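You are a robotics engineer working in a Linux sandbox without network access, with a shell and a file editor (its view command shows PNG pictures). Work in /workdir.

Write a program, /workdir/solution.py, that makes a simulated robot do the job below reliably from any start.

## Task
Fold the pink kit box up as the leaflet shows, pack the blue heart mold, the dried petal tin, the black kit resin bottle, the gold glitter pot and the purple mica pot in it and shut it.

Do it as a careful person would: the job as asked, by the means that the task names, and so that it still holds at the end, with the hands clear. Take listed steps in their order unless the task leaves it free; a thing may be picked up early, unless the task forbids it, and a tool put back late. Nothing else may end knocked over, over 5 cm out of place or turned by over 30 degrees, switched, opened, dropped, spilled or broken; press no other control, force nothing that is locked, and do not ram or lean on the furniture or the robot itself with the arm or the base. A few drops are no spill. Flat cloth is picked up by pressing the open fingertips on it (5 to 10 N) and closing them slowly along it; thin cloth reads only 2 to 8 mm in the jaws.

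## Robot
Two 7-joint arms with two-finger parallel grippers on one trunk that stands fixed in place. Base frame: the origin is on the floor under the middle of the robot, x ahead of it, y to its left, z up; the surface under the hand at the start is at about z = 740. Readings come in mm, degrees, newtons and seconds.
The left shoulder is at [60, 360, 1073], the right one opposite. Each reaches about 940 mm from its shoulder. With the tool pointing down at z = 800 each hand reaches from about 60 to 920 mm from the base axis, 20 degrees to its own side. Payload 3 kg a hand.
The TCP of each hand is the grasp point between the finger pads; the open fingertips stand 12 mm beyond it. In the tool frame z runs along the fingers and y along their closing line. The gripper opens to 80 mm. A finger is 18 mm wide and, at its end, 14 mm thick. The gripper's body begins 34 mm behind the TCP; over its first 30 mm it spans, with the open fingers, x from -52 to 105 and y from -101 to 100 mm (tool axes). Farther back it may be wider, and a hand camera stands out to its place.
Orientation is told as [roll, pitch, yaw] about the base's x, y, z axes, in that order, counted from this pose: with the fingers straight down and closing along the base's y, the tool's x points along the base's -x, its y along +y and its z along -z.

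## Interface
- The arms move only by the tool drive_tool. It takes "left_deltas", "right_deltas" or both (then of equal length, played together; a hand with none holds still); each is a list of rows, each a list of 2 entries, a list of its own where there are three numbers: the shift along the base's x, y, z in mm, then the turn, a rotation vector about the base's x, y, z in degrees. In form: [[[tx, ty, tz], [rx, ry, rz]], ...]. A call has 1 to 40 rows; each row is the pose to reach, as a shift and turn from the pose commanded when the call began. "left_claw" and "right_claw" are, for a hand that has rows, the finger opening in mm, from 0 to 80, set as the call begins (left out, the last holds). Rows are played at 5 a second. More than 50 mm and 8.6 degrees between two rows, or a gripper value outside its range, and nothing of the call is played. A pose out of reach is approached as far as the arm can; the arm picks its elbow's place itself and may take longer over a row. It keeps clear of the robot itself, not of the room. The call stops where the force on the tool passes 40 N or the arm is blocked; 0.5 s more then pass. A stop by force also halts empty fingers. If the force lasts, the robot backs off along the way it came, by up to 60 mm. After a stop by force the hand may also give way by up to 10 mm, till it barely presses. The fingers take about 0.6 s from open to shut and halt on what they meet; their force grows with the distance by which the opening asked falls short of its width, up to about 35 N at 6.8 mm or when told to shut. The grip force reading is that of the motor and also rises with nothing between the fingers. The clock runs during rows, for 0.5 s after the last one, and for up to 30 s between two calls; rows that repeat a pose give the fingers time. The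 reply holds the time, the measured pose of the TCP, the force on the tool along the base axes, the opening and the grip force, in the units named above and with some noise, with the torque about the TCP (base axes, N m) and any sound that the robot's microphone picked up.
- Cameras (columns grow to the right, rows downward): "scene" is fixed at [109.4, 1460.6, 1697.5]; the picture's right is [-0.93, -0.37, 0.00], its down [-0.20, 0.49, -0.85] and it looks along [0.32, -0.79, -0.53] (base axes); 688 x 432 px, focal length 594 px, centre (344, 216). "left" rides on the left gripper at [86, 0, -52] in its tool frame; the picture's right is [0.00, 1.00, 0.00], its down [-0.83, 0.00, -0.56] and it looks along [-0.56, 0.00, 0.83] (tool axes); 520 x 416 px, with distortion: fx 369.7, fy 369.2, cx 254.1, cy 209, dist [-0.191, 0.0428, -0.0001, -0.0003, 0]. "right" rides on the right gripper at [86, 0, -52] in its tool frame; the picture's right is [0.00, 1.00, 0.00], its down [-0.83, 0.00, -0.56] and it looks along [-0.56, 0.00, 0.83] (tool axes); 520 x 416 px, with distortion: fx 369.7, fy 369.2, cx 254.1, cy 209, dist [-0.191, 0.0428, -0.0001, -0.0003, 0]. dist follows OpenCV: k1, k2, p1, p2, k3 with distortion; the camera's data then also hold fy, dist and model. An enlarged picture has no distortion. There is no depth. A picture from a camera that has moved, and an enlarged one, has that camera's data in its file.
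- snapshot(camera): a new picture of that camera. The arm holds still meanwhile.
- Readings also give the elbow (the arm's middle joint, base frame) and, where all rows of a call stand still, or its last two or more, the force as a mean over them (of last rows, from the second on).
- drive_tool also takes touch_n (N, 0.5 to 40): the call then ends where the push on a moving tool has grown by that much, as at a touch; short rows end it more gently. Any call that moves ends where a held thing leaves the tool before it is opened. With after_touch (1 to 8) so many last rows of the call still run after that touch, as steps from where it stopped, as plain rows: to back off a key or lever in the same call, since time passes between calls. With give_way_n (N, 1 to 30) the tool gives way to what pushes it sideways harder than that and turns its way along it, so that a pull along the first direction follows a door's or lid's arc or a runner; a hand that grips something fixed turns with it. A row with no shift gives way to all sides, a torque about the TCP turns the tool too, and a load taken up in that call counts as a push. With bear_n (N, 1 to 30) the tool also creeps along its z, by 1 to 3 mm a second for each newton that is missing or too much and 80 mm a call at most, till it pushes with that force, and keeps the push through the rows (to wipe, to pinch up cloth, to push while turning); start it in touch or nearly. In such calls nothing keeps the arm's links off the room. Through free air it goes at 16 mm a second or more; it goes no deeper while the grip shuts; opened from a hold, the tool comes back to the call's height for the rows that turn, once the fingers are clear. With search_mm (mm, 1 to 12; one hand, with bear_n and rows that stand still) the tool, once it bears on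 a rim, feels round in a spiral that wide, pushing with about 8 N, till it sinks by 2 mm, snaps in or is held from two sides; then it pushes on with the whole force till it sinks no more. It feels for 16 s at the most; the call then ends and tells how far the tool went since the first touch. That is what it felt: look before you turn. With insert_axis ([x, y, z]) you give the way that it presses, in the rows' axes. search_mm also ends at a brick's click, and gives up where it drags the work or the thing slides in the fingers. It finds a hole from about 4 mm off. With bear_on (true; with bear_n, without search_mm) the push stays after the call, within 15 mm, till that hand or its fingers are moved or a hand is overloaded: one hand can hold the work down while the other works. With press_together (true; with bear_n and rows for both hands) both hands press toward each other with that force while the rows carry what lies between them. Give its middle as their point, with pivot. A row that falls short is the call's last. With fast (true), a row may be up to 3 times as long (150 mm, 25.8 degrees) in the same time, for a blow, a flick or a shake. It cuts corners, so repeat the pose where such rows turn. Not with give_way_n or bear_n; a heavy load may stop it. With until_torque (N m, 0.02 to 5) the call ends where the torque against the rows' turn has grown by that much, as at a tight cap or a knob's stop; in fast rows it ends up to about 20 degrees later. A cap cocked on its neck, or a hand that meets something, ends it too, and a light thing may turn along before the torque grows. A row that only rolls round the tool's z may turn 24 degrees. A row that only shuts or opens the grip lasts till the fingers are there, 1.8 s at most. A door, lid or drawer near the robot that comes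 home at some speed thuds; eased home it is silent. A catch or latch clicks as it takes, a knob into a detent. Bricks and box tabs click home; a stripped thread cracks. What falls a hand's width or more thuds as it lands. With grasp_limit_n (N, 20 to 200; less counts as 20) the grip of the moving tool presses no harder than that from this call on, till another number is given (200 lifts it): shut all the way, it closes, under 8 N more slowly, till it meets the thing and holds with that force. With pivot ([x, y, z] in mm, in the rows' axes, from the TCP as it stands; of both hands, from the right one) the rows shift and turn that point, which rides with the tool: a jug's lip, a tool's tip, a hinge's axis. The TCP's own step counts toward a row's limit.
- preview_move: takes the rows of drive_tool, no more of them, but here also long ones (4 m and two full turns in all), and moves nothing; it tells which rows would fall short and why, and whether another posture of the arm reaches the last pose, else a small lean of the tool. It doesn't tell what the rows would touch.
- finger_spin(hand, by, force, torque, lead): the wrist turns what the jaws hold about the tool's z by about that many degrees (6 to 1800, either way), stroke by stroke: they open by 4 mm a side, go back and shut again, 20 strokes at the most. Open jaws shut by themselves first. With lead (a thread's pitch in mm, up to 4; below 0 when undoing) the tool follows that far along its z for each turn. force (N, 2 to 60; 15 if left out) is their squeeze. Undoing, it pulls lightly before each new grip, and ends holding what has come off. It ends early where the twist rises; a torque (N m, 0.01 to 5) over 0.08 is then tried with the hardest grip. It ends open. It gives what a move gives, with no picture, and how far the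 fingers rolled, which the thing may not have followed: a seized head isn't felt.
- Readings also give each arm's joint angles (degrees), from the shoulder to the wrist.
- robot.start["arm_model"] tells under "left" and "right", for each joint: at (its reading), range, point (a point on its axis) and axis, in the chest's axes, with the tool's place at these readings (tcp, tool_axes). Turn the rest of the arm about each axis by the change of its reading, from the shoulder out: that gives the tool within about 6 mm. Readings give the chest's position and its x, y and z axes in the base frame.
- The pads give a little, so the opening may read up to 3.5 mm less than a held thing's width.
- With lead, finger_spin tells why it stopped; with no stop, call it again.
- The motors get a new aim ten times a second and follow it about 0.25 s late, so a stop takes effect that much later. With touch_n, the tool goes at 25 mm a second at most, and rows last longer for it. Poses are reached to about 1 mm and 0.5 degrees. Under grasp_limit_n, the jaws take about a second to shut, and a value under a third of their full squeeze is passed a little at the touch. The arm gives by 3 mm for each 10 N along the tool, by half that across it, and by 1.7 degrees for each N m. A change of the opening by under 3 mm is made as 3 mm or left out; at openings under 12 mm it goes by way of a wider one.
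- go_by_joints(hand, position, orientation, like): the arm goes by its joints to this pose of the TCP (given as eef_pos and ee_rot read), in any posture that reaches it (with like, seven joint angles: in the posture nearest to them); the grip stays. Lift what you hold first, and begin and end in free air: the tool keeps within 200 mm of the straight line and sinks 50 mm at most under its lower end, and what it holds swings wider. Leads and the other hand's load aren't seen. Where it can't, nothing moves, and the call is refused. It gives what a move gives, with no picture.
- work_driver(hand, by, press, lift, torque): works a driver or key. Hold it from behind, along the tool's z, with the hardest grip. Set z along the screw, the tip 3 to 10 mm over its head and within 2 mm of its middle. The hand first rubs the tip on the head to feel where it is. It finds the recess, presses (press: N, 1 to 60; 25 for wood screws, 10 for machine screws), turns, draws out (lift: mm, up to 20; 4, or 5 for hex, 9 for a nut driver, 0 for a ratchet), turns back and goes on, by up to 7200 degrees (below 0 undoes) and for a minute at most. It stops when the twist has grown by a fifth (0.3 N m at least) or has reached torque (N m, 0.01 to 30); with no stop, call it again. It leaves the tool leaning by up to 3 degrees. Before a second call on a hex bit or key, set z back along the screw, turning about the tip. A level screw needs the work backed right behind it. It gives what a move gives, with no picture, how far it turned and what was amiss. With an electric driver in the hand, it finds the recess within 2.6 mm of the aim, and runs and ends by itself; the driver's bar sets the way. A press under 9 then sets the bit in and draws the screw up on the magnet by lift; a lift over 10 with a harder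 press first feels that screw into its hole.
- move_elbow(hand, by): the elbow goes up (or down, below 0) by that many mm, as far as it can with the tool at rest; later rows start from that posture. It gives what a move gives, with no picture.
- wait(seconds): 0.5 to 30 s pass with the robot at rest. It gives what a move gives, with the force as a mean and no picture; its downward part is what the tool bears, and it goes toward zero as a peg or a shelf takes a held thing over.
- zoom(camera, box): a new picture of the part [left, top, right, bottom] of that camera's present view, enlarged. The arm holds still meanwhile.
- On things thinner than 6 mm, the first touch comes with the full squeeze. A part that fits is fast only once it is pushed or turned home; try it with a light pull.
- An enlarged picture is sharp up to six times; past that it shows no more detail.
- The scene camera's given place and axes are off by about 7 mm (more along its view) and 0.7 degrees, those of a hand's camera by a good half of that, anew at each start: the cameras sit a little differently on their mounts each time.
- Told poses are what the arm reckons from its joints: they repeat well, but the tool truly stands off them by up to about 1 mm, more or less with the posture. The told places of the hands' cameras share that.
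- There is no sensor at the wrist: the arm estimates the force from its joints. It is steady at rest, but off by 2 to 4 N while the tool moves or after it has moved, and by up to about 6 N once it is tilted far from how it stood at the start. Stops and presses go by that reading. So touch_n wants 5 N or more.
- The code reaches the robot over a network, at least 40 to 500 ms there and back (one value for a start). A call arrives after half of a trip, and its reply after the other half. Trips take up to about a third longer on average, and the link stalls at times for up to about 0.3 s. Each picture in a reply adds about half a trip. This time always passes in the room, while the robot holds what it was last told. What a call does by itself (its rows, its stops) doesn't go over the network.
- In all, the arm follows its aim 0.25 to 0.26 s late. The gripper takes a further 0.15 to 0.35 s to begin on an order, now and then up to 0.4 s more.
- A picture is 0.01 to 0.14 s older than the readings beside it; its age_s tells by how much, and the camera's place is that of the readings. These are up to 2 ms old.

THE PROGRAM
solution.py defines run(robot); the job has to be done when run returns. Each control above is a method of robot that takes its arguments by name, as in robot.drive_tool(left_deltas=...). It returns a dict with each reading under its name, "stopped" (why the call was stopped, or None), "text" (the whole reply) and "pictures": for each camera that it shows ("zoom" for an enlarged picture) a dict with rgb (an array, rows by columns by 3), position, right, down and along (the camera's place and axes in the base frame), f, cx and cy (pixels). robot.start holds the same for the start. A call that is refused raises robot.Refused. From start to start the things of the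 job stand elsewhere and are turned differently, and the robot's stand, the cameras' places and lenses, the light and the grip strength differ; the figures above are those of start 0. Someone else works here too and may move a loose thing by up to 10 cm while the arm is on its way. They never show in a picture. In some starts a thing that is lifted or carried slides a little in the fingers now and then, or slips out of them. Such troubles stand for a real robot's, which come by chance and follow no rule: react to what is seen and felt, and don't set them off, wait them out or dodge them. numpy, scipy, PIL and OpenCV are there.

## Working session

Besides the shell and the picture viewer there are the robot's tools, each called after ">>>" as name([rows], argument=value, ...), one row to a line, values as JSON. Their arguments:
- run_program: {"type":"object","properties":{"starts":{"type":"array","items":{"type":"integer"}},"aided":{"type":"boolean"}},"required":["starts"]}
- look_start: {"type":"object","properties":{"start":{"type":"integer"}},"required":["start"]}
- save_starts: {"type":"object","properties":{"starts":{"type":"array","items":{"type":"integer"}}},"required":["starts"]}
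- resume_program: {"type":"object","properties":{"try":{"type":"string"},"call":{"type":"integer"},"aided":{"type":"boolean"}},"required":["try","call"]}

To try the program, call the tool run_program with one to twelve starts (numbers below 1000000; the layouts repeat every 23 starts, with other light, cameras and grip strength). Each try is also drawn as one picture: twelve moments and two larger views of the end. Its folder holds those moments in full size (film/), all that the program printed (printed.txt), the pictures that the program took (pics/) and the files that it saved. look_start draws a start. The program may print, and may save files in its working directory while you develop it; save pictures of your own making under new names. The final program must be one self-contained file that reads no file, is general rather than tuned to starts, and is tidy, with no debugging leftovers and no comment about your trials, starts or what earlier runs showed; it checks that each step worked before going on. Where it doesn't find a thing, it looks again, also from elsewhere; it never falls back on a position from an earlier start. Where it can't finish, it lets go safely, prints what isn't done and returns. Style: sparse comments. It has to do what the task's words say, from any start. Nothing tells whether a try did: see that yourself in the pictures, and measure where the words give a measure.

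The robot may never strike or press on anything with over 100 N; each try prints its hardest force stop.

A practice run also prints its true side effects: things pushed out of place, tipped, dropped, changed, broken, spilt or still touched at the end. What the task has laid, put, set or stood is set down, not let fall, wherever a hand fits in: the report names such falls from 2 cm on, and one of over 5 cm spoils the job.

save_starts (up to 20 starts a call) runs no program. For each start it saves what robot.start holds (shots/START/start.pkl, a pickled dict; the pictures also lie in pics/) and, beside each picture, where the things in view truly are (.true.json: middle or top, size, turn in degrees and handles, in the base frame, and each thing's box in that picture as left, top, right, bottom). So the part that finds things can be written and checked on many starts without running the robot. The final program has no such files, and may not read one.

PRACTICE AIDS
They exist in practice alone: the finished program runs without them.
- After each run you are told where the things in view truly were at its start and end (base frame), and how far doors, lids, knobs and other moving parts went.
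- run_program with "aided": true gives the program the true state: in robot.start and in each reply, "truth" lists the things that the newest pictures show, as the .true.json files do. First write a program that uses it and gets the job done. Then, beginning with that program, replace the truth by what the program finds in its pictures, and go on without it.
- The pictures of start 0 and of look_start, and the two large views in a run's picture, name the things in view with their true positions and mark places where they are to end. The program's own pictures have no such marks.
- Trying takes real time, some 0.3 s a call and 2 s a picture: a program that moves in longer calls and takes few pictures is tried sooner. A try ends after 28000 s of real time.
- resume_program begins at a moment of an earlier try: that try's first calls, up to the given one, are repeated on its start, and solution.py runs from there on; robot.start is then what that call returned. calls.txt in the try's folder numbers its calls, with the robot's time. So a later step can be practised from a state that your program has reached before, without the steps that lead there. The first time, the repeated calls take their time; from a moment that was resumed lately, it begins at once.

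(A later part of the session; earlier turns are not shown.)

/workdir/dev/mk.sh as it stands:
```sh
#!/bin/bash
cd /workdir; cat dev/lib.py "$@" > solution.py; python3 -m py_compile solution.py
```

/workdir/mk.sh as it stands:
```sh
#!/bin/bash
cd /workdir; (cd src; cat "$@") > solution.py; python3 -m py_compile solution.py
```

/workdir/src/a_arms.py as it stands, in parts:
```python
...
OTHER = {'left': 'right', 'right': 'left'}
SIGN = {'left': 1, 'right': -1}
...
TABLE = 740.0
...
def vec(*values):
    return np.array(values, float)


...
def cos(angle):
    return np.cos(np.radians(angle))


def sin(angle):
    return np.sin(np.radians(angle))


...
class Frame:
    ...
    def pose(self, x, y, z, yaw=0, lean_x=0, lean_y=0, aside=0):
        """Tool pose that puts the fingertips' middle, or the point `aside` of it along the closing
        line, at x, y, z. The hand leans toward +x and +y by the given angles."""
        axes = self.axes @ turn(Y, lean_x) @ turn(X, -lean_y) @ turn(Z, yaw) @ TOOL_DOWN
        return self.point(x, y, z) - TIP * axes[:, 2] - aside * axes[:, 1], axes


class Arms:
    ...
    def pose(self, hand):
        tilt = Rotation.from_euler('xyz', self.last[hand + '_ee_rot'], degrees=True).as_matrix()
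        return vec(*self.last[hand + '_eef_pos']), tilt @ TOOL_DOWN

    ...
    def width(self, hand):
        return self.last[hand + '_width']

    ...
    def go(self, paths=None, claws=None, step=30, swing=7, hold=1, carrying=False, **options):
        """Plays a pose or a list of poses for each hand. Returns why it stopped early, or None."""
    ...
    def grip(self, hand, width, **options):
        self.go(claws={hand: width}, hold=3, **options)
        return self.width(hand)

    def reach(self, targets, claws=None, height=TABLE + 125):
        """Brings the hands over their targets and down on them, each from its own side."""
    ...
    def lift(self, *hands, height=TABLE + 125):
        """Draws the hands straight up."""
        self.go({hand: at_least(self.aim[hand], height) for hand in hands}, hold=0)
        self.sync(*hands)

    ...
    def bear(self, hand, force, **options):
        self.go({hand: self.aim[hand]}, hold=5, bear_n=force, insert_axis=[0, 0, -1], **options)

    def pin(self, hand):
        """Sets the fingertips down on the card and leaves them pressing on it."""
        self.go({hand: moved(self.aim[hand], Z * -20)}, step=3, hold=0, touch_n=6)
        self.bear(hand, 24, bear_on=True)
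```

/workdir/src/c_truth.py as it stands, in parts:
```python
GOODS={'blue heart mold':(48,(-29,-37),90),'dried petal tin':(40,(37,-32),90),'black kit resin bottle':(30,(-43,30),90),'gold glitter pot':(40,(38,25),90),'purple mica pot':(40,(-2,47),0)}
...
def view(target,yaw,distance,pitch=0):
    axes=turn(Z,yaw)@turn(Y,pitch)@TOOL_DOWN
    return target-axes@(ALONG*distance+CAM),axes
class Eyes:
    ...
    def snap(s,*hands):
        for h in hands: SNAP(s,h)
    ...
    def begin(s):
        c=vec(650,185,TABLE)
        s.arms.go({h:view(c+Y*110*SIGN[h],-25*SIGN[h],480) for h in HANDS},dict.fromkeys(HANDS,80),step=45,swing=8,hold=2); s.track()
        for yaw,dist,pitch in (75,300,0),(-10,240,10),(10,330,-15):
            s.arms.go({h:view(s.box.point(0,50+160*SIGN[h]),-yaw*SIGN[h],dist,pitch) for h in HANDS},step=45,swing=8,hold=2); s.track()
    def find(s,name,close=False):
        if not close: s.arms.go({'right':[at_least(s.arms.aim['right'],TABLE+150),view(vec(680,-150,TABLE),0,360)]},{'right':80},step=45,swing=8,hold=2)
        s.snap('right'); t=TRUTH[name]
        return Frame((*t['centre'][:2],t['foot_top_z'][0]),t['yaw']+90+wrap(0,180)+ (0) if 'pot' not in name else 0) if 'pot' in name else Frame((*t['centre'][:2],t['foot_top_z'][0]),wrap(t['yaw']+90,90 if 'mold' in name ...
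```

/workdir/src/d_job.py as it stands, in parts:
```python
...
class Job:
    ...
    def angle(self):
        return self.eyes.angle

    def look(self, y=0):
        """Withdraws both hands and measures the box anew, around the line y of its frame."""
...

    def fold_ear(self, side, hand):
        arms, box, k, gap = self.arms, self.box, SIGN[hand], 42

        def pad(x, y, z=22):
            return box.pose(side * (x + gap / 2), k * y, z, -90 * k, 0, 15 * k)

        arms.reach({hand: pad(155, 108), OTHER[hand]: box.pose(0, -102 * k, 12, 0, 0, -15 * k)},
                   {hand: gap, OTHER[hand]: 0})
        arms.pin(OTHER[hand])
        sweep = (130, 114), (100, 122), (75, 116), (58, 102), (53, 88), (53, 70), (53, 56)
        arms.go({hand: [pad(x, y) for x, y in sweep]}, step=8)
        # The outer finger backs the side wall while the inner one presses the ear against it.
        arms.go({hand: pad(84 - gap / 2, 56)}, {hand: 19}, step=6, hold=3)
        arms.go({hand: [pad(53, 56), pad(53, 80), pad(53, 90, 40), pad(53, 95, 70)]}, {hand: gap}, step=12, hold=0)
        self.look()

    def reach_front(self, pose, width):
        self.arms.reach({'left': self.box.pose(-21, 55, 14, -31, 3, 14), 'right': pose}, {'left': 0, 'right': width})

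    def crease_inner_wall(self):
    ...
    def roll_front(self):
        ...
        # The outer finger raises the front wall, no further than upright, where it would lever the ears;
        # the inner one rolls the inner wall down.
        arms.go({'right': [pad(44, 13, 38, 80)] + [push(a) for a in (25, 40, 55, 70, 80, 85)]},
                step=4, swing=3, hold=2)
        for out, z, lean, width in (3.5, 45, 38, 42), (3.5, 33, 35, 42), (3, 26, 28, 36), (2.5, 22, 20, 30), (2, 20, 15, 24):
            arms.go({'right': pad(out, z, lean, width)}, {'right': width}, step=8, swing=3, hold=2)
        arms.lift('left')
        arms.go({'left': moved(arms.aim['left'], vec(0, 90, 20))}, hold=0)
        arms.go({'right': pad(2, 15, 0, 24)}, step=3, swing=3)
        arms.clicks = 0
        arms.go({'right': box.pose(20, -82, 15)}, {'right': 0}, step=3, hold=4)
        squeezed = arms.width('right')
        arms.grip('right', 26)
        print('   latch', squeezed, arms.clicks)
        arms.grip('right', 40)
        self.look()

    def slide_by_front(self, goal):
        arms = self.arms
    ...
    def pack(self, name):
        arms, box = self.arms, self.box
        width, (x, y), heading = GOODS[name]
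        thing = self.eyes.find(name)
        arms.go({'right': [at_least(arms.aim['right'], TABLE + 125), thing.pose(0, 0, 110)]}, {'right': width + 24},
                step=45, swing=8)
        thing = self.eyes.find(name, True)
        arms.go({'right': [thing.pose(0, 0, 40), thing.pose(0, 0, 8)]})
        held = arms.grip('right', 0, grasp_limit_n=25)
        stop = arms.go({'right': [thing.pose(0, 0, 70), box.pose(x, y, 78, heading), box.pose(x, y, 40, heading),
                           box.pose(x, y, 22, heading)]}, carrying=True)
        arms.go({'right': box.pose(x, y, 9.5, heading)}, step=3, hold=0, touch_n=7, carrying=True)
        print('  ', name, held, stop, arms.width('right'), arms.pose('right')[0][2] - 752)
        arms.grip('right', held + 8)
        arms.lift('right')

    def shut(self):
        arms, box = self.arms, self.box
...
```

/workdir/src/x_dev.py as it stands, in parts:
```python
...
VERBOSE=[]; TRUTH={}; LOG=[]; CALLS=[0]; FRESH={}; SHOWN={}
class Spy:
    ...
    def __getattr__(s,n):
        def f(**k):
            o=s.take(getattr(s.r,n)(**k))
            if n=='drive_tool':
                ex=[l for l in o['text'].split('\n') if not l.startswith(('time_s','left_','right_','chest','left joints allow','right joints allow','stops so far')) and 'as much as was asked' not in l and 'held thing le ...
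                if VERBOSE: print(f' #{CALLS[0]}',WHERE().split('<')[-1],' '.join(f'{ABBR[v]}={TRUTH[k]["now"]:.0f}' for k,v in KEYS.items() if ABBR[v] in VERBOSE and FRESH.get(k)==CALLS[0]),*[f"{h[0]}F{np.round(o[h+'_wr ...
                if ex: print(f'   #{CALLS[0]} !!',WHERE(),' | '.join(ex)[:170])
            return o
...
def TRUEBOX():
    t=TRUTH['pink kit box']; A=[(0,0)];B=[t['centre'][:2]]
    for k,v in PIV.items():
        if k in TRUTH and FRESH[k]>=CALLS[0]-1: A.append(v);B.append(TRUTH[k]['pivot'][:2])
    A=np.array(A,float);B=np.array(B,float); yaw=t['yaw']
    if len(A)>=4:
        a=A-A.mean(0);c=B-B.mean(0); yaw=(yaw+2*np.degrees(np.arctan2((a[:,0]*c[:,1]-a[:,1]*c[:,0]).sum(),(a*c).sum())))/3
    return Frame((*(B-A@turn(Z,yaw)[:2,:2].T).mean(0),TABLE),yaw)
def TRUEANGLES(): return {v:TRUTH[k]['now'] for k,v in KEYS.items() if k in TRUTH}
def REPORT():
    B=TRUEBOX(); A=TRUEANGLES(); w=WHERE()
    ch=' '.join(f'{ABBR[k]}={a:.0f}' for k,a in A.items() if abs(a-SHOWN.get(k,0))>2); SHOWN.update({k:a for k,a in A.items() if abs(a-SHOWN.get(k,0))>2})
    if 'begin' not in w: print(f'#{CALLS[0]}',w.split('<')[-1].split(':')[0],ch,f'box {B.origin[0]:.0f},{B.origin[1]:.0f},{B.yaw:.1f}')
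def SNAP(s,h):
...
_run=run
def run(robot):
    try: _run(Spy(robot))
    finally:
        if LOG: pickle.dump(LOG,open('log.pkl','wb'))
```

>>> resume_program(try="042_start8", call=113, aided=true)

```text
start 8: the program ran to its end; ended at 287 s after 25 calls; force stops 1, the hardest at 40 N; side effects: none; picture: runs/043_start8/film.png
truly, at the start (base frame, mm): pink kit box middle [652.0, 160.0, 741.0], turned -31.0 degrees; blue heart mold middle [786.0, -189.0, 757.0], turned -89.0 degrees; pink kit box inside top [653.0, 162.0, 743.0], turned -31.0 degrees; dried petal tin middle [657.0, -202.0, 757.0], turned -81.0 degrees; black kit resin bottle middle [772.0, -105.0, 758.0], turned -80.0 degrees; gold glitter pot middle [682.0, -114.0, 759.0], turned -74.0 degrees; purple mica pot middle [599.0, -129.0, 759.0], turned -92.0 degrees; pink kit box left side middle [551.0, 222.0, 741.0], turned to 0.0 degrees (shut 90.0, open 0.0); kit goods board middle [692.0, -156.0, 744.0], turned -84.0 degrees; pink kit box left front ear middle [493.0, 126.0, 741.0], turned to -0.0 degrees (shut 90.0, open 0.0); pink kit box left back ear middle [610.0, 318.0, 741.0], turned to 0.0 degrees (shut 90.0, open 0.0); pink kit box front wall middle [593.0, 64.0, 741.0], turned to -0.0 degrees (shut 90.0, open 0.0); pink kit box inner wall middle [562.0, 13.0, 741.0], turned to -0.0 degrees (shut 90.0, open 0.0); pink kit box wall top middle [578.0, 38.0, 741.0], turned to -0.0 degrees (shut 90.0, open 0.0); pink kit box back wall middle [711.0, 257.0, 741.0], turned to -0.0 degrees (shut 90.0, open 0.0); pink kit box right front ear middle [694.0, 3.0, 741.0], turned to -0.0 degrees (shut 90.0, open 0.0)
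truly, at the end (base frame, mm): pink kit box middle [592.0, 218.0, 741.0], turned -5.0 degrees; blue heart mold middle [786.0, -189.0, 757.0], turned -89.0 degrees; pink kit box inside top [593.0, 220.0, 743.0], turned -5.0 degrees; dried petal tin middle [657.0, -202.0, 757.0], turned -81.0 degrees; black kit resin bottle middle [772.0, -105.0, 758.0], turned -80.0 degrees; gold glitter pot middle [682.0, -114.0, 759.0], turned -74.0 degrees; purple mica pot middle [599.0, -129.0, 759.0], turned -92.0 degrees; pink kit box inner wall middle [585.0, 125.0, 799.0], turned to 34.4 degrees (shut 90.0, open 0.0); pink kit box wall top middle [583.0, 100.0, 785.0], turned to 70.2 degrees (shut 90.0, open 0.0); pink kit box left back ear middle [536.0, 307.0, 769.0], turned to 87.7 degrees (shut 90.0, open 0.0); pink kit box left front ear middle [523.0, 138.0, 769.0], turned to 86.0 degrees (shut 90.0, open 0.0); pink kit box front wall middle [584.0, 115.0, 762.0], turned to 50.0 degrees (shut 90.0, open 0.0); pink kit box left side middle [501.0, 225.0, 768.0], turned to 88.5 degrees (shut 90.0, open 0.0); pink kit box back wall middle [601.0, 331.0, 742.0], turned to 0.0 degrees (shut 90.0, open 0.0); pink kit box left lid wing middle [503.0, 451.0, 742.0], turned to 0.2 degrees (shut 90.0, open 0.0); pink kit box right front ear middle [649.0, 128.0, 769.0], turned to 85.5 degrees (shut 90.0, open 0.0)
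truly, parts that move: pink kit box left side turns from 90 (shut) to 0 (open) degrees: 0 at the start, 0 to 160.1 on the way, 88.5 at the end; pink kit box left front ear turns from 90 (shut) to 0 (open) degrees: -0 at the start, -75.7 to 157.8 on the way, 86 at the end; pink kit box left back ear turns from 90 (shut) to 0 (open) degrees: 0 at the start, -75.7 to 168.2 on the way, 87.7 at the end; pink kit box front wall turns from 90 (shut) to 0 (open) degrees: -0 at the start, -0.1 to 88.9 on the way, 50 at the end; pink kit box inner wall turns from 90 (shut) to 0 (open) degrees: -0 at the start, -0.7 to 66.4 on the way, 34.4 at the end; pink kit box wall top turns from 90 (shut) to 0 (open) degrees: -0 at the start, -0 to 135.1 on the way, 70.2 at the end; pink kit box back wall turns from 90 (shut) to 0 (open) degrees: -0 at the start, -0.7 to 1.1 on the way, 0 at the end; pink kit box right front ear turns from 90 (shut) to 0 (open) degrees: -0 at the start, -73.1 to 156 on the way, 85.5 at the end
 #1 reach_front:329 LF=83 RF=82 FW=1 WT=69 IW=4 rF[0, 1, 0] w60.0 [590.0, 209.0] -5.0 
 #2 roll_front:363 LF=83 RF=82 FW=1 WT=69 IW=4 rF[-1, 1, 0] w60.0 [590.0, 209.0] -5.0 
 #3 pin:201 LF=83 RF=82 FW=1 WT=69 IW=4 rF[0, 1, -1] w60.0 [590.0, 209.0] -5.0 
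 #4 roll_front:364 LF=83 RF=82 FW=1 WT=76 IW=4 rF[1, -1, -2] w2.8 [590.0, 209.0] -5.0 
 #5 roll_front:365 LF=83 RF=83 FW=45 WT=45 IW=-1 rF[2, -5, -1] w2.8 [591.0, 210.0] -5.0 1
 #6 roll_front:366 LF=83 RF=82 FW=18 WT=62 IW=4 rF[-1, 0, 0] w79.8 [591.0, 210.0] -5.0 
 #7 roll_front:369 LF=92 RF=89 FW=84 WT=67 IW=4 rF[1, -4, 0] w80.0 [592.0, 210.0] -5.0 
 #8 roll_front:372 LF=91 RF=91 FW=86 WT=66 IW=4 rF[-1, -2, 1] w42.2 [592.0, 210.0] -5.0 
 #9 roll_front:372 LF=90 RF=90 FW=84 WT=85 IW=8 rF[-1, -2, 2] w42.1 [592.0, 210.0] -5.0 
 #10 roll_front:372 LF=90 RF=90 FW=88 WT=97 IW=16 rF[0, 1, 7] w36.5 [592.0, 210.0] -5.0 
 #11 roll_front:372 LF=90 RF=90 FW=88 WT=98 IW=32 rF[1, 3, 2] w31.1 [592.0, 210.0] -5.0 
 #12 roll_front:372 LF=90 RF=90 FW=88 WT=97 IW=38 rF[2, 3, 2] w30.8 [592.0, 210.0] -5.0 
 #13 roll_front:372 LF=90 RF=90 FW=88 WT=98 IW=40 rF[-1, 2, 6] w30.2 [592.0, 210.0] -5.0 
 #14 roll_front:372 LF=90 RF=90 FW=89 WT=97 IW=55 rF[1, 3, 1] w25.0 [592.0, 210.0] -5.0 
 #15 roll_front:372 LF=90 RF=90 FW=89 WT=98 IW=55 rF[0, 3, 2] w24.9 [592.0, 210.0] -5.0 
 #16 roll_front:373 LF=90 RF=90 FW=89 WT=98 IW=55 rF[-1, 2, 2] w24.9 [592.0, 210.0] -5.0 
 #17 roll_front:374 LF=90 RF=90 FW=89 WT=98 IW=55 rF[-2, 1, 3] w24.9 [592.0, 210.0] -5.0 
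 #18 roll_front:375 LF=90 RF=90 FW=89 WT=98 IW=61 rF[0, -2, 4] w25.2 [592.0, 209.0] -5.0 
 #19 roll_front:377 LF=90 RF=90 FW=89 WT=94 IW=66 rF[0, 1, 3] w23.0 [591.0, 205.0] -5.0 
 #20 roll_front:379 LF=90 RF=90 FW=89 WT=97 IW=60 rF[0, 0, 0] w26.9 [591.0, 203.0] -5.0 
   latch 23.0 0
 #21 roll_front:381 LF=90 RF=90 FW=89 WT=97 IW=52 rF[2, 2, 2] w40.0 [591.0, 202.0] -5.0 
 #22 look:245 LF=86 RF=86 FW=50 WT=70 IW=34 rF[2, 0, 0] w39.9 [592.0, 218.0] -5.0 
 #23 roll_front:382 LF=86 RF=86 FW=50 WT=70 IW=34 rF[0, 1, 0] w79.9 [592.0, 218.0] -5.0 
#25 roll_front LS=88 RS=88 LF=86 RF=86 LB=88 RB=81 FW=50 WT=70 IW=34 box 592,218,-4.6
```

```bash
cd /workdir; python3 - <<'E'
s=open('src/x_dev.py').read()
s=s.replace("w{o[h+'_width']}\"","w{o[h+'_width']} g{o[h+'_gripper_force']:.0f}\"")
open('src/x_dev.py','w').write(s)
s=open('src/d_job.py').read()
a=s.index("        arms.go({'right': box.pose(20, -82, 15)}"); b=s.index("        arms.grip('right', 40)\n        self.look()\n\n    def slide_by_front")
s=s[:a]+"        self.latch()\n"+s[b:]
open('src/d_job.py','w').write(s)
E
cat > src/y_exp.py <<'E'
def work(s):
    s.eyes.box=TRUEBOX(); s.angle.update(TRUEANGLES())
    s.roll_front()
def latch(s):
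    arms,box=s.arms,s.box
    VERBOSE.extend('FW WT IW LF RF right'.split())
    arms.go({'right': box.pose(20, -78, 14)}, {'right': 0}, step=3, hold=4)
    for i in range(3): arms.go({'right':arms.aim['right']},hold=9)
    for l in (8,-8,8,-8,0):
        if arms.width('right')<11: break
        arms.go({'right':box.pose(20,-79,14,0,0,l)},swing=2,hold=2)
    arms.grip('right',26)
    VERBOSE.clear()
Job.work=work; Job.latch=latch
E
bash mk.sh a_arms.py c_truth.py d_job.py x_dev.py y_exp.py
```

```text
(no output)
```

>>> resume_program(try="042_start8", call=113, aided=true)

```text
start 8: the program ran to its end; ended at 299 s after 28 calls; force stops 0; side effects: none; picture: runs/044_start8/film.png
truly, at the start (base frame, mm): pink kit box middle [652.0, 160.0, 741.0], turned -31.0 degrees; blue heart mold middle [786.0, -189.0, 757.0], turned -89.0 degrees; pink kit box inside top [653.0, 162.0, 743.0], turned -31.0 degrees; dried petal tin middle [657.0, -202.0, 757.0], turned -81.0 degrees; black kit resin bottle middle [772.0, -105.0, 758.0], turned -80.0 degrees; gold glitter pot middle [682.0, -114.0, 759.0], turned -74.0 degrees; purple mica pot middle [599.0, -129.0, 759.0], turned -92.0 degrees; pink kit box left side middle [551.0, 222.0, 741.0], turned to 0.0 degrees (shut 90.0, open 0.0); kit goods board middle [692.0, -156.0, 744.0], turned -84.0 degrees; pink kit box left front ear middle [493.0, 126.0, 741.0], turned to -0.0 degrees (shut 90.0, open 0.0); pink kit box left back ear middle [610.0, 318.0, 741.0], turned to 0.0 degrees (shut 90.0, open 0.0); pink kit box front wall middle [593.0, 64.0, 741.0], turned to -0.0 degrees (shut 90.0, open 0.0); pink kit box inner wall middle [562.0, 13.0, 741.0], turned to -0.0 degrees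 (shut 90.0, open 0.0); pink kit box wall top middle [578.0, 38.0, 741.0], turned to -0.0 degrees (shut 90.0, open 0.0); pink kit box back wall middle [711.0, 257.0, 741.0], turned to -0.0 degrees (shut 90.0, open 0.0); pink kit box right front ear middle [694.0, 3.0, 741.0], turned to -0.0 degrees (shut 90.0, open 0.0)
truly, at the end (base frame, mm): pink kit box middle [593.0, 215.0, 742.0], turned -5.0 degrees; blue heart mold middle [786.0, -189.0, 757.0], turned -89.0 degrees; pink kit box inside top [593.0, 216.0, 743.0], turned -5.0 degrees; dried petal tin middle [657.0, -202.0, 757.0], turned -81.0 degrees; black kit resin bottle middle [772.0, -105.0, 758.0], turned -80.0 degrees; gold glitter pot middle [682.0, -114.0, 759.0], turned -74.0 degrees; purple mica pot middle [599.0, -129.0, 759.0], turned -92.0 degrees; pink kit box wall top middle [586.0, 131.0, 795.0], turned to 81.1 degrees (shut 90.0, open 0.0); pink kit box left back ear middle [538.0, 304.0, 768.0], turned to 87.8 degrees (shut 90.0, open 0.0); pink kit box front wall middle [586.0, 128.0, 768.0], turned to 89.5 degrees (shut 90.0, open 0.0); pink kit box inner wall middle [586.0, 135.0, 769.0], turned to 98.1 degrees (shut 90.0, open 0.0); pink kit box left side middle [502.0, 222.0, 768.0], turned to 89.6 degrees (shut 90.0, open 0.0); pink kit box left lid wing middle [505.0, 448.0, 742.0], turned to 0.2 degrees (shut 90.0, open 0.0); pink kit box back wall middle [603.0, 327.0, 742.0], turned to -0.0 degrees (shut 90.0, open 0.0); pink kit box right back ear middle [663.0, 297.0, 768.0], turned to 81.4 degrees (shut 90.0, open 0.0); pink kit box lid middle [612.0, 435.0, 741.0], turned to 0.0 degrees (shut 90.0, open 0.0)
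truly, parts that move: pink kit box left side turns from 90 (shut) to 0 (open) degrees: 0 at the start, 0 to 90.3 on the way, 89.6 at the end; pink kit box left front ear turns from 90 (shut) to 0 (open) degrees: -0 at the start, -0 to 92.8 on the way, 89.6 at the end; pink kit box left back ear turns from 90 (shut) to 0 (open) degrees: 0 at the start, 0 to 88.4 on the way, 87.8 at the end; pink kit box front wall turns from 90 (shut) to 0 (open) degrees: -0 at the start, -0 to 90.5 on the way, 89.5 at the end; pink kit box inner wall turns from 90 (shut) to 0 (open) degrees: -0 at the start, -0.7 to 107.8 on the way, 98.1 at the end; pink kit box wall top turns from 90 (shut) to 0 (open) degrees: -0 at the start, -0 to 97.7 on the way, 81.1 at the end; pink kit box back wall turns from 90 (shut) to 0 (open) degrees: -0 at the start, -1.9 to 0.8 on the way, -0 at the end; pink kit box right front ear turns from 90 (shut) to 0 (open) degrees: -0 at the start, -0 to 91.4 on the way, 89.6 at the end
 #16 roll_front:377 LF=90 RF=90 FW=89 WT=96 IW=65 rF[2, 1, 3] w22.9 g24 [592.0, 209.0] -5.0 
 #17 roll_front:377 LF=90 RF=90 FW=89 WT=94 IW=66 rF[1, 0, 3] w22.6 g22 [592.0, 209.0] -5.0 
 #18 roll_front:377 LF=90 RF=90 FW=89 WT=93 IW=68 rF[1, 0, 3] w22.3 g22 [592.0, 209.0] -5.0 
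 #19 roll_front:377 LF=90 RF=90 FW=89 WT=92 IW=69 rF[1, 0, 3] w22.1 g22 [592.0, 209.0] -5.0 
 #20 roll_front:377 LF=90 RF=90 FW=90 WT=87 IW=75 rF[1, -1, 4] w23.5 g24 [592.0, 210.0] -5.0 
 #21 roll_front:377 LF=90 RF=90 FW=90 WT=70 IW=104 rF[-2, 1, 6] w12.0 g23 [593.0, 212.0] -5.0 3
 #22 roll_front:377 LF=90 RF=90 FW=90 WT=72 IW=108 rF[2, -1, 5] w10.7 g22 [593.0, 215.0] -5.0 
 #23 latch:583 LF=90 RF=90 FW=90 WT=81 IW=98 rF[0, -1, 1] w25.6 g0 [593.0, 215.0] -5.0 
   #23 !! grip:169<latch:583 heard: click, click
#28 roll_front LS=90 RS=89 LF=90 RF=90 LB=88 RB=81 FW=90 WT=81 IW=98 box 593,215,-4.7
```

```bash
cd /workdir
python3 - <<'E'
s=open('src/d_job.py').read()
a=s.index("        arms.go({'right': pad(2, 15, 0, 24)}"); b=s.index("    def slide_by_front")
s=s[:a]+'''        arms.go({'right': pad(2, 14, 0, 24)}, step=3, swing=3, hold=0)
        self.latch()

    def latch(self):
        """Squeezes the double wall; rocking the hand walks the tabs over the floor into their slots."""
        arms, box = self.arms, self.box
        arms.clicks = 0
        arms.go({'right': box.pose(20, -78, 14)}, {'right': 0}, step=3, hold=2)
        for _ in range(4):
            arms.go({'right': [box.pose(20, -80, 14, 0, 0, lean) for lean in (8, -8, -8, 3)]}, swing=3)
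            if arms.width('right') < 11.5:
                break
        arms.grip('right', 36)
        print('   latch', _, arms.clicks)
        self.look()

'''+s[b:]
open('src/d_job.py','w').write(s)
E
cat > src/y_exp.py <<'E'
def work(s):
    s.eyes.box=TRUEBOX(); s.angle.update(TRUEANGLES())
    for side in 1,-1:
        hand='left'
        arms, box, k, gap = s.arms, s.box, SIGN[hand], 42
        def pad(x, y, z=22):
            return box.pose(side * (x + gap / 2), k * y, z, -90 * k, 0, 15 * k)
        arms.reach({hand: pad(155, 108), OTHER[hand]: box.pose(0, -102 * k, 12, 0, 0, -15 * k)},{hand: gap, OTHER[hand]: 0})
        arms.pin(OTHER[hand])
        VERBOSE.extend(('RS RB' if side>0 else 'LS LB').split()+['left','right'])
        for x,y in (130, 114), (100, 122), (75, 116), (58, 102), (53, 88), (53, 70), (53, 56): arms.go({hand:pad(x,y)}, step=8,hold=0)
        arms.go({hand: pad(84 - gap / 2, 56)}, {hand: 19}, step=6, hold=3)
        arms.go({hand: [pad(53, 56)]}, {hand: gap}, step=12, hold=0)
        arms.go({hand: [pad(53, 80), pad(53, 90, 40), pad(53, 95, 70)]}, {hand: gap}, step=12, hold=0)
        VERBOSE.clear()
        s.look()
Job.work=work
E
bash mk.sh a_arms.py c_truth.py d_job.py x_dev.py y_exp.py
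```

```text
(no output)
```

>>> resume_program(try="042_start8", call=53, aided=true)

```text
start 8: the program ran to its end; ended at 163 s after 34 calls; force stops 0; side effects: none; picture: runs/045_start8/film.png
truly, at the start (base frame, mm): pink kit box middle [652.0, 160.0, 741.0], turned -31.0 degrees; blue heart mold middle [786.0, -189.0, 757.0], turned -89.0 degrees; pink kit box inside top [653.0, 162.0, 743.0], turned -31.0 degrees; dried petal tin middle [657.0, -202.0, 757.0], turned -81.0 degrees; black kit resin bottle middle [772.0, -105.0, 758.0], turned -80.0 degrees; gold glitter pot middle [682.0, -114.0, 759.0], turned -74.0 degrees; purple mica pot middle [599.0, -129.0, 759.0], turned -92.0 degrees; pink kit box left side middle [551.0, 222.0, 741.0], turned to 0.0 degrees (shut 90.0, open 0.0); kit goods board middle [692.0, -156.0, 744.0], turned -84.0 degrees; pink kit box left front ear middle [493.0, 126.0, 741.0], turned to -0.0 degrees (shut 90.0, open 0.0); pink kit box left back ear middle [610.0, 318.0, 741.0], turned to 0.0 degrees (shut 90.0, open 0.0); pink kit box front wall middle [593.0, 64.0, 741.0], turned to -0.0 degrees (shut 90.0, open 0.0); pink kit box inner wall middle [562.0, 13.0, 741.0], turned to -0.0 degrees (shut 90.0, open 0.0); pink kit box wall top middle [578.0, 38.0, 741.0], turned to -0.0 degrees (shut 90.0, open 0.0); pink kit box back wall middle [711.0, 257.0, 741.0], turned to -0.0 degrees (shut 90.0, open 0.0); pink kit box right front ear middle [694.0, 3.0, 741.0], turned to -0.0 degrees (shut 90.0, open 0.0)
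truly, at the end (base frame, mm): pink kit box middle [595.0, 218.0, 742.0], turned -6.0 degrees; blue heart mold middle [786.0, -189.0, 757.0], turned -89.0 degrees; pink kit box inside top [595.0, 220.0, 743.0], turned -6.0 degrees; dried petal tin middle [657.0, -202.0, 757.0], turned -81.0 degrees; black kit resin bottle middle [772.0, -105.0, 758.0], turned -80.0 degrees; gold glitter pot middle [682.0, -114.0, 759.0], turned -74.0 degrees; purple mica pot middle [599.0, -129.0, 759.0], turned -92.0 degrees; pink kit box left back ear middle [539.0, 310.0, 772.0], turned to 86.4 degrees (shut 90.0, open 0.0); pink kit box left front ear middle [470.0, 125.0, 765.0], turned to -38.4 degrees (shut 90.0, open 0.0); pink kit box wall top middle [579.0, 76.0, 742.0], turned to 0.5 degrees (shut 90.0, open 0.0); pink kit box inner wall middle [576.0, 47.0, 742.0], turned to 0.0 degrees (shut 90.0, open 0.0); pink kit box front wall middle [582.0, 106.0, 742.0], turned to 0.0 degrees (shut 90.0, open 0.0); pink kit box left side middle [500.0, 229.0, 768.0], turned to 81.2 degrees (shut 90.0, open 0.0); pink kit box left lid wing middle [514.0, 454.0, 742.0], turned to 0.1 degrees (shut 90.0, open 0.0); pink kit box back wall middle [608.0, 331.0, 742.0], turned to -0.1 degrees (shut 90.0, open 0.0); pink kit box right back ear middle [669.0, 297.0, 770.0], turned to 83.7 degrees (shut 90.0, open 0.0)
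truly, parts that move: pink kit box left side turns from 90 (shut) to 0 (open) degrees: 0 at the start, 0 to 160.1 on the way, 81.2 at the end; pink kit box left front ear turns from 90 (shut) to 0 (open) degrees: -0 at the start, -75.7 to -0 on the way, -38.4 at the end; pink kit box left back ear turns from 90 (shut) to 0 (open) degrees: 0 at the start, -75.7 to 163.7 on the way, 86.4 at the end; pink kit box front wall turns from 90 (shut) to 0 (open) degrees: -0 at the start, -0.1 to 1.1 on the way, 0 at the end; pink kit box inner wall turns from 90 (shut) to 0 (open) degrees: -0 at the start, -0 to -0 on the way, 0 at the end; pink kit box wall top turns from 90 (shut) to 0 (open) degrees: -0 at the start, -0 to 0.5 on the way, 0.5 at the end; pink kit box back wall turns from 90 (shut) to 0 (open) degrees: -0 at the start, -4.6 to 0.1 on the way, -0.1 at the end; pink kit box right front ear turns from 90 (shut) to 0 (open) degrees: -0 at the start, -73.1 to 0.2 on the way, -36.7 at the end
 #4  RS=87 RB=-14 lF[3, 1, 3] w41.5 g0 rF[-7, -5, 24] w0.0 g19 [592.0, 219.0] -5.0 
 #5  RS=94 RB=19 lF[1, 0, 1] w41.5 g0 rF[-6, -5, 24] w0.0 g19 [592.0, 219.0] -5.0 
 #6  RS=98 RB=41 lF[9, 2, 3] w40.0 g0 rF[-6, -4, 24] w0.0 g19 [590.0, 219.0] -5.0 1
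 #7  RS=92 RB=81 lF[0, 1, 1] w41.6 g0 rF[-6, -4, 23] w0.0 g19 [590.0, 219.0] -4.0 
 #8  RS=88 RB=101 lF[1, 2, 2] w41.6 g0 rF[-6, -4, 24] w0.0 g18 [590.0, 219.0] -4.0 
 #9  RS=87 RB=125 lF[0, 2, 2] w41.6 g0 rF[-6, -4, 24] w0.0 g19 [590.0, 219.0] -4.0 
 #10  RS=86 RB=136 lF[-2, 1, 2] w41.7 g0 rF[-6, -3, 23] w0.0 g19 [590.0, 219.0] -4.0 
 #11  RS=86 RB=159 lF[0, 0, 1] w18.8 g1 rF[-6, -4, 24] w0.0 g19 [590.0, 220.0] -4.0 
 #12  RS=88 RB=138 lF[0, 0, 0] w41.9 g0 rF[-5, -4, 23] w0.0 g18 [590.0, 220.0] -4.0 
 #13  RS=85 RB=84 lF[-1, 1, 0] w41.9 g0 rF[-5, -3, 23] w0.0 g19 [590.0, 220.0] -4.0 
#17 look LS=88 RS=85 LF=-38 RF=-37 LB=-38 RB=84 box 589,219,-4.2
 #21  LS=88 LB=-18 lF[-1, 1, 2] w41.8 g0 rF[-8, -6, 25] w0.0 g19 [590.0, 220.0] -4.0 
 #22  LS=94 LB=15 lF[-2, 1, 2] w41.8 g0 rF[-8, -6, 25] w0.0 g19 [590.0, 220.0] -4.0 
 #23  LS=99 LB=34 lF[-6, 6, 3] w40.6 g0 rF[-3, -4, 23] w0.0 g19 [595.0, 220.0] -5.0 1
 #24  LS=92 LB=78 lF[-2, 2, 0] w41.7 g0 rF[-2, -5, 23] w0.0 g19 [597.0, 218.0] -6.0 
 #25  LS=89 LB=104 lF[0, 3, 1] w42.0 g0 rF[-2, -5, 23] w0.0 g19 [597.0, 218.0] -6.0 
 #26  LS=87 LB=131 lF[0, 1, 1] w41.9 g0 rF[-2, -5, 23] w0.0 g19 [597.0, 218.0] -6.0 
 #27  LS=86 LB=143 lF[2, 1, 1] w41.9 g1 rF[-2, -5, 23] w0.0 g19 [597.0, 218.0] -6.0 
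 #28  LS=76 LB=164 lF[1, 0, 1] w19.0 g0 rF[-2, -5, 23] w0.0 g19 [597.0, 218.0] -6.0 
 #29  LS=86 LB=143 lF[0, 0, 1] w42.1 g0 rF[-2, -5, 23] w0.0 g18 [597.0, 218.0] -6.0 
 #30  LS=81 LB=86 lF[1, 1, 0] w42.0 g0 rF[-1, -5, 23] w0.0 g19 [597.0, 218.0] -6.0 
#34 look LS=81 LB=86 box 595,218,-6.5
```

```bash
cd /workdir; python3 - <<'E'
s=open('src/d_job.py').read()
a=s.index("    def fold_ear"); b=s.index("    def reach_front")
s=s[:a]+'''    def fold_ear(self, side, hand):
        arms, box, k, gap = self.arms, self.box, SIGN[hand], 56

        def pad(x, y, z):
            return box.pose(side * (x + gap / 2), k * y, z, -90 * k, 0, 15 * k)

        arms.reach({hand: pad(150, 120, 13), OTHER[hand]: box.pose(0, -102 * k, 12, 0, 0, -15 * k)},
                   {hand: gap, OTHER[hand]: 0})
        arms.pin(OTHER[hand], 16)
        # Pushed low and far from its hinge, the ear does not tip the side wall over.
        sweep = [pad(91.5 - 47 * sin(a), 92 + 47 * cos(a), 12) for a in (-40, -20, 0, 20, 40, 60, 80)]
        arms.go({hand: sweep + [pad(46, 84, 16), pad(50, 68, 20), pad(53, 56, 21)]}, step=9)
        # The outer finger backs the side wall while the inner one presses the ear against it.
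        arms.go({hand: pad(84 - gap / 2, 56, 21)}, {hand: 19}, step=8, hold=3)
        arms.go({hand: [pad(50, 56, 21), pad(50, 80, 22), pad(50, 90, 40), pad(50, 95, 70)]}, {hand: gap},
                step=12, hold=0)
        self.look()

'''+s[b:]
s=s.replace("""        thing = self.eyes.find(name, True)
        arms.go({'right': [thing.pose(0, 0, 40), thing.pose(0, 0, 8)]})
""","""        thing = self.eyes.find(name, True)
        arms.go({'right': thing.pose(0, 0, 35)})
        thing = self.eyes.find(name, True)
        arms.go({'right': [thing.pose(0, 0, 30), thing.pose(0, 0, 8)]}, step=10)
""")
s=s.replace("""        arms.grip('right', held + 8)
        arms.lift('right')
""","""        arms.grip('right', held + 8)
        arms.lift('right')
        self.eyes.snap('right')
""")
open('src/d_job.py','w').write(s)
s=open('src/a_arms.py').read()
s=s.replace("def pin(self, hand):","def pin(self, hand, force=24):").replace("self.bear(hand, 24, bear_on=True)","self.bear(hand, force, bear_on=True)")
open('src/a_arms.py','w').write(s)
s=open('src/c_truth.py').read()
s=s.replace("view(vec(680,-150,TABLE),0,360)","view(vec(670,-150,TABLE),0,400,10)")
s=s.replace("s.snap('right'); t=TRUTH[name]","s.snap('right'); t=TRUTH[name]\n        if SHOWN.get(name) and np.linalg.norm(vec(*t['centre'])-SHOWN[name])>3: print('   MOVED',name,close,SHOWN[name],t['centre'])\n        SHOWN[name]=t['centre']")
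s=s.replace("        c=vec(650,185,TABLE)\n","        c=vec(650,185,TABLE); SHOWN.update({n:TRUTH[n]['centre'] for n in GOODS if n in TRUTH})\n")
open('src/c_truth.py','w').write(s)
s=open('src/x_dev.py').read()
s=s.replace("    if 'begin' not in w: print(f'#{CALLS[0]}',w.split('<')[-1].split(':')[0],ch,f'box {B.origin[0]:.0f},{B.origin[1]:.0f},{B.yaw:.1f}')","    if 'begin' not in w: print(f'#{CALLS[0]}',w.split('<')[-1].split(':')[0],ch,f'box {B.origin[0]:.0f},{B.origin[1]:.0f},{B.yaw:.1f}')")
s=s.replace("def run(robot):\n    try: _run(Spy(robot))","import builtins\nOUT=[]\ndef print(*a):\n    t=' '.join(map(str,a)); OUT.append(t)\n    if LOUD or t.startswith('Not done'): builtins.print(t)\nLOUD=False\ndef run(robot):\n    try: _run(Spy(robot))")
s=s.replace("        if LOG: pickle","        open('out.txt','w').write('\\n'.join(OUT)+'\\n')\n        if LOG: pickle")
open('src/x_dev.py','w').write(s)
E
bash mk.sh a_arms.py c_truth.py d_job.py x_dev.py; python3 dev/mock2.py 5 19
```

```text
5 rows 1975
19 rows 1997
```

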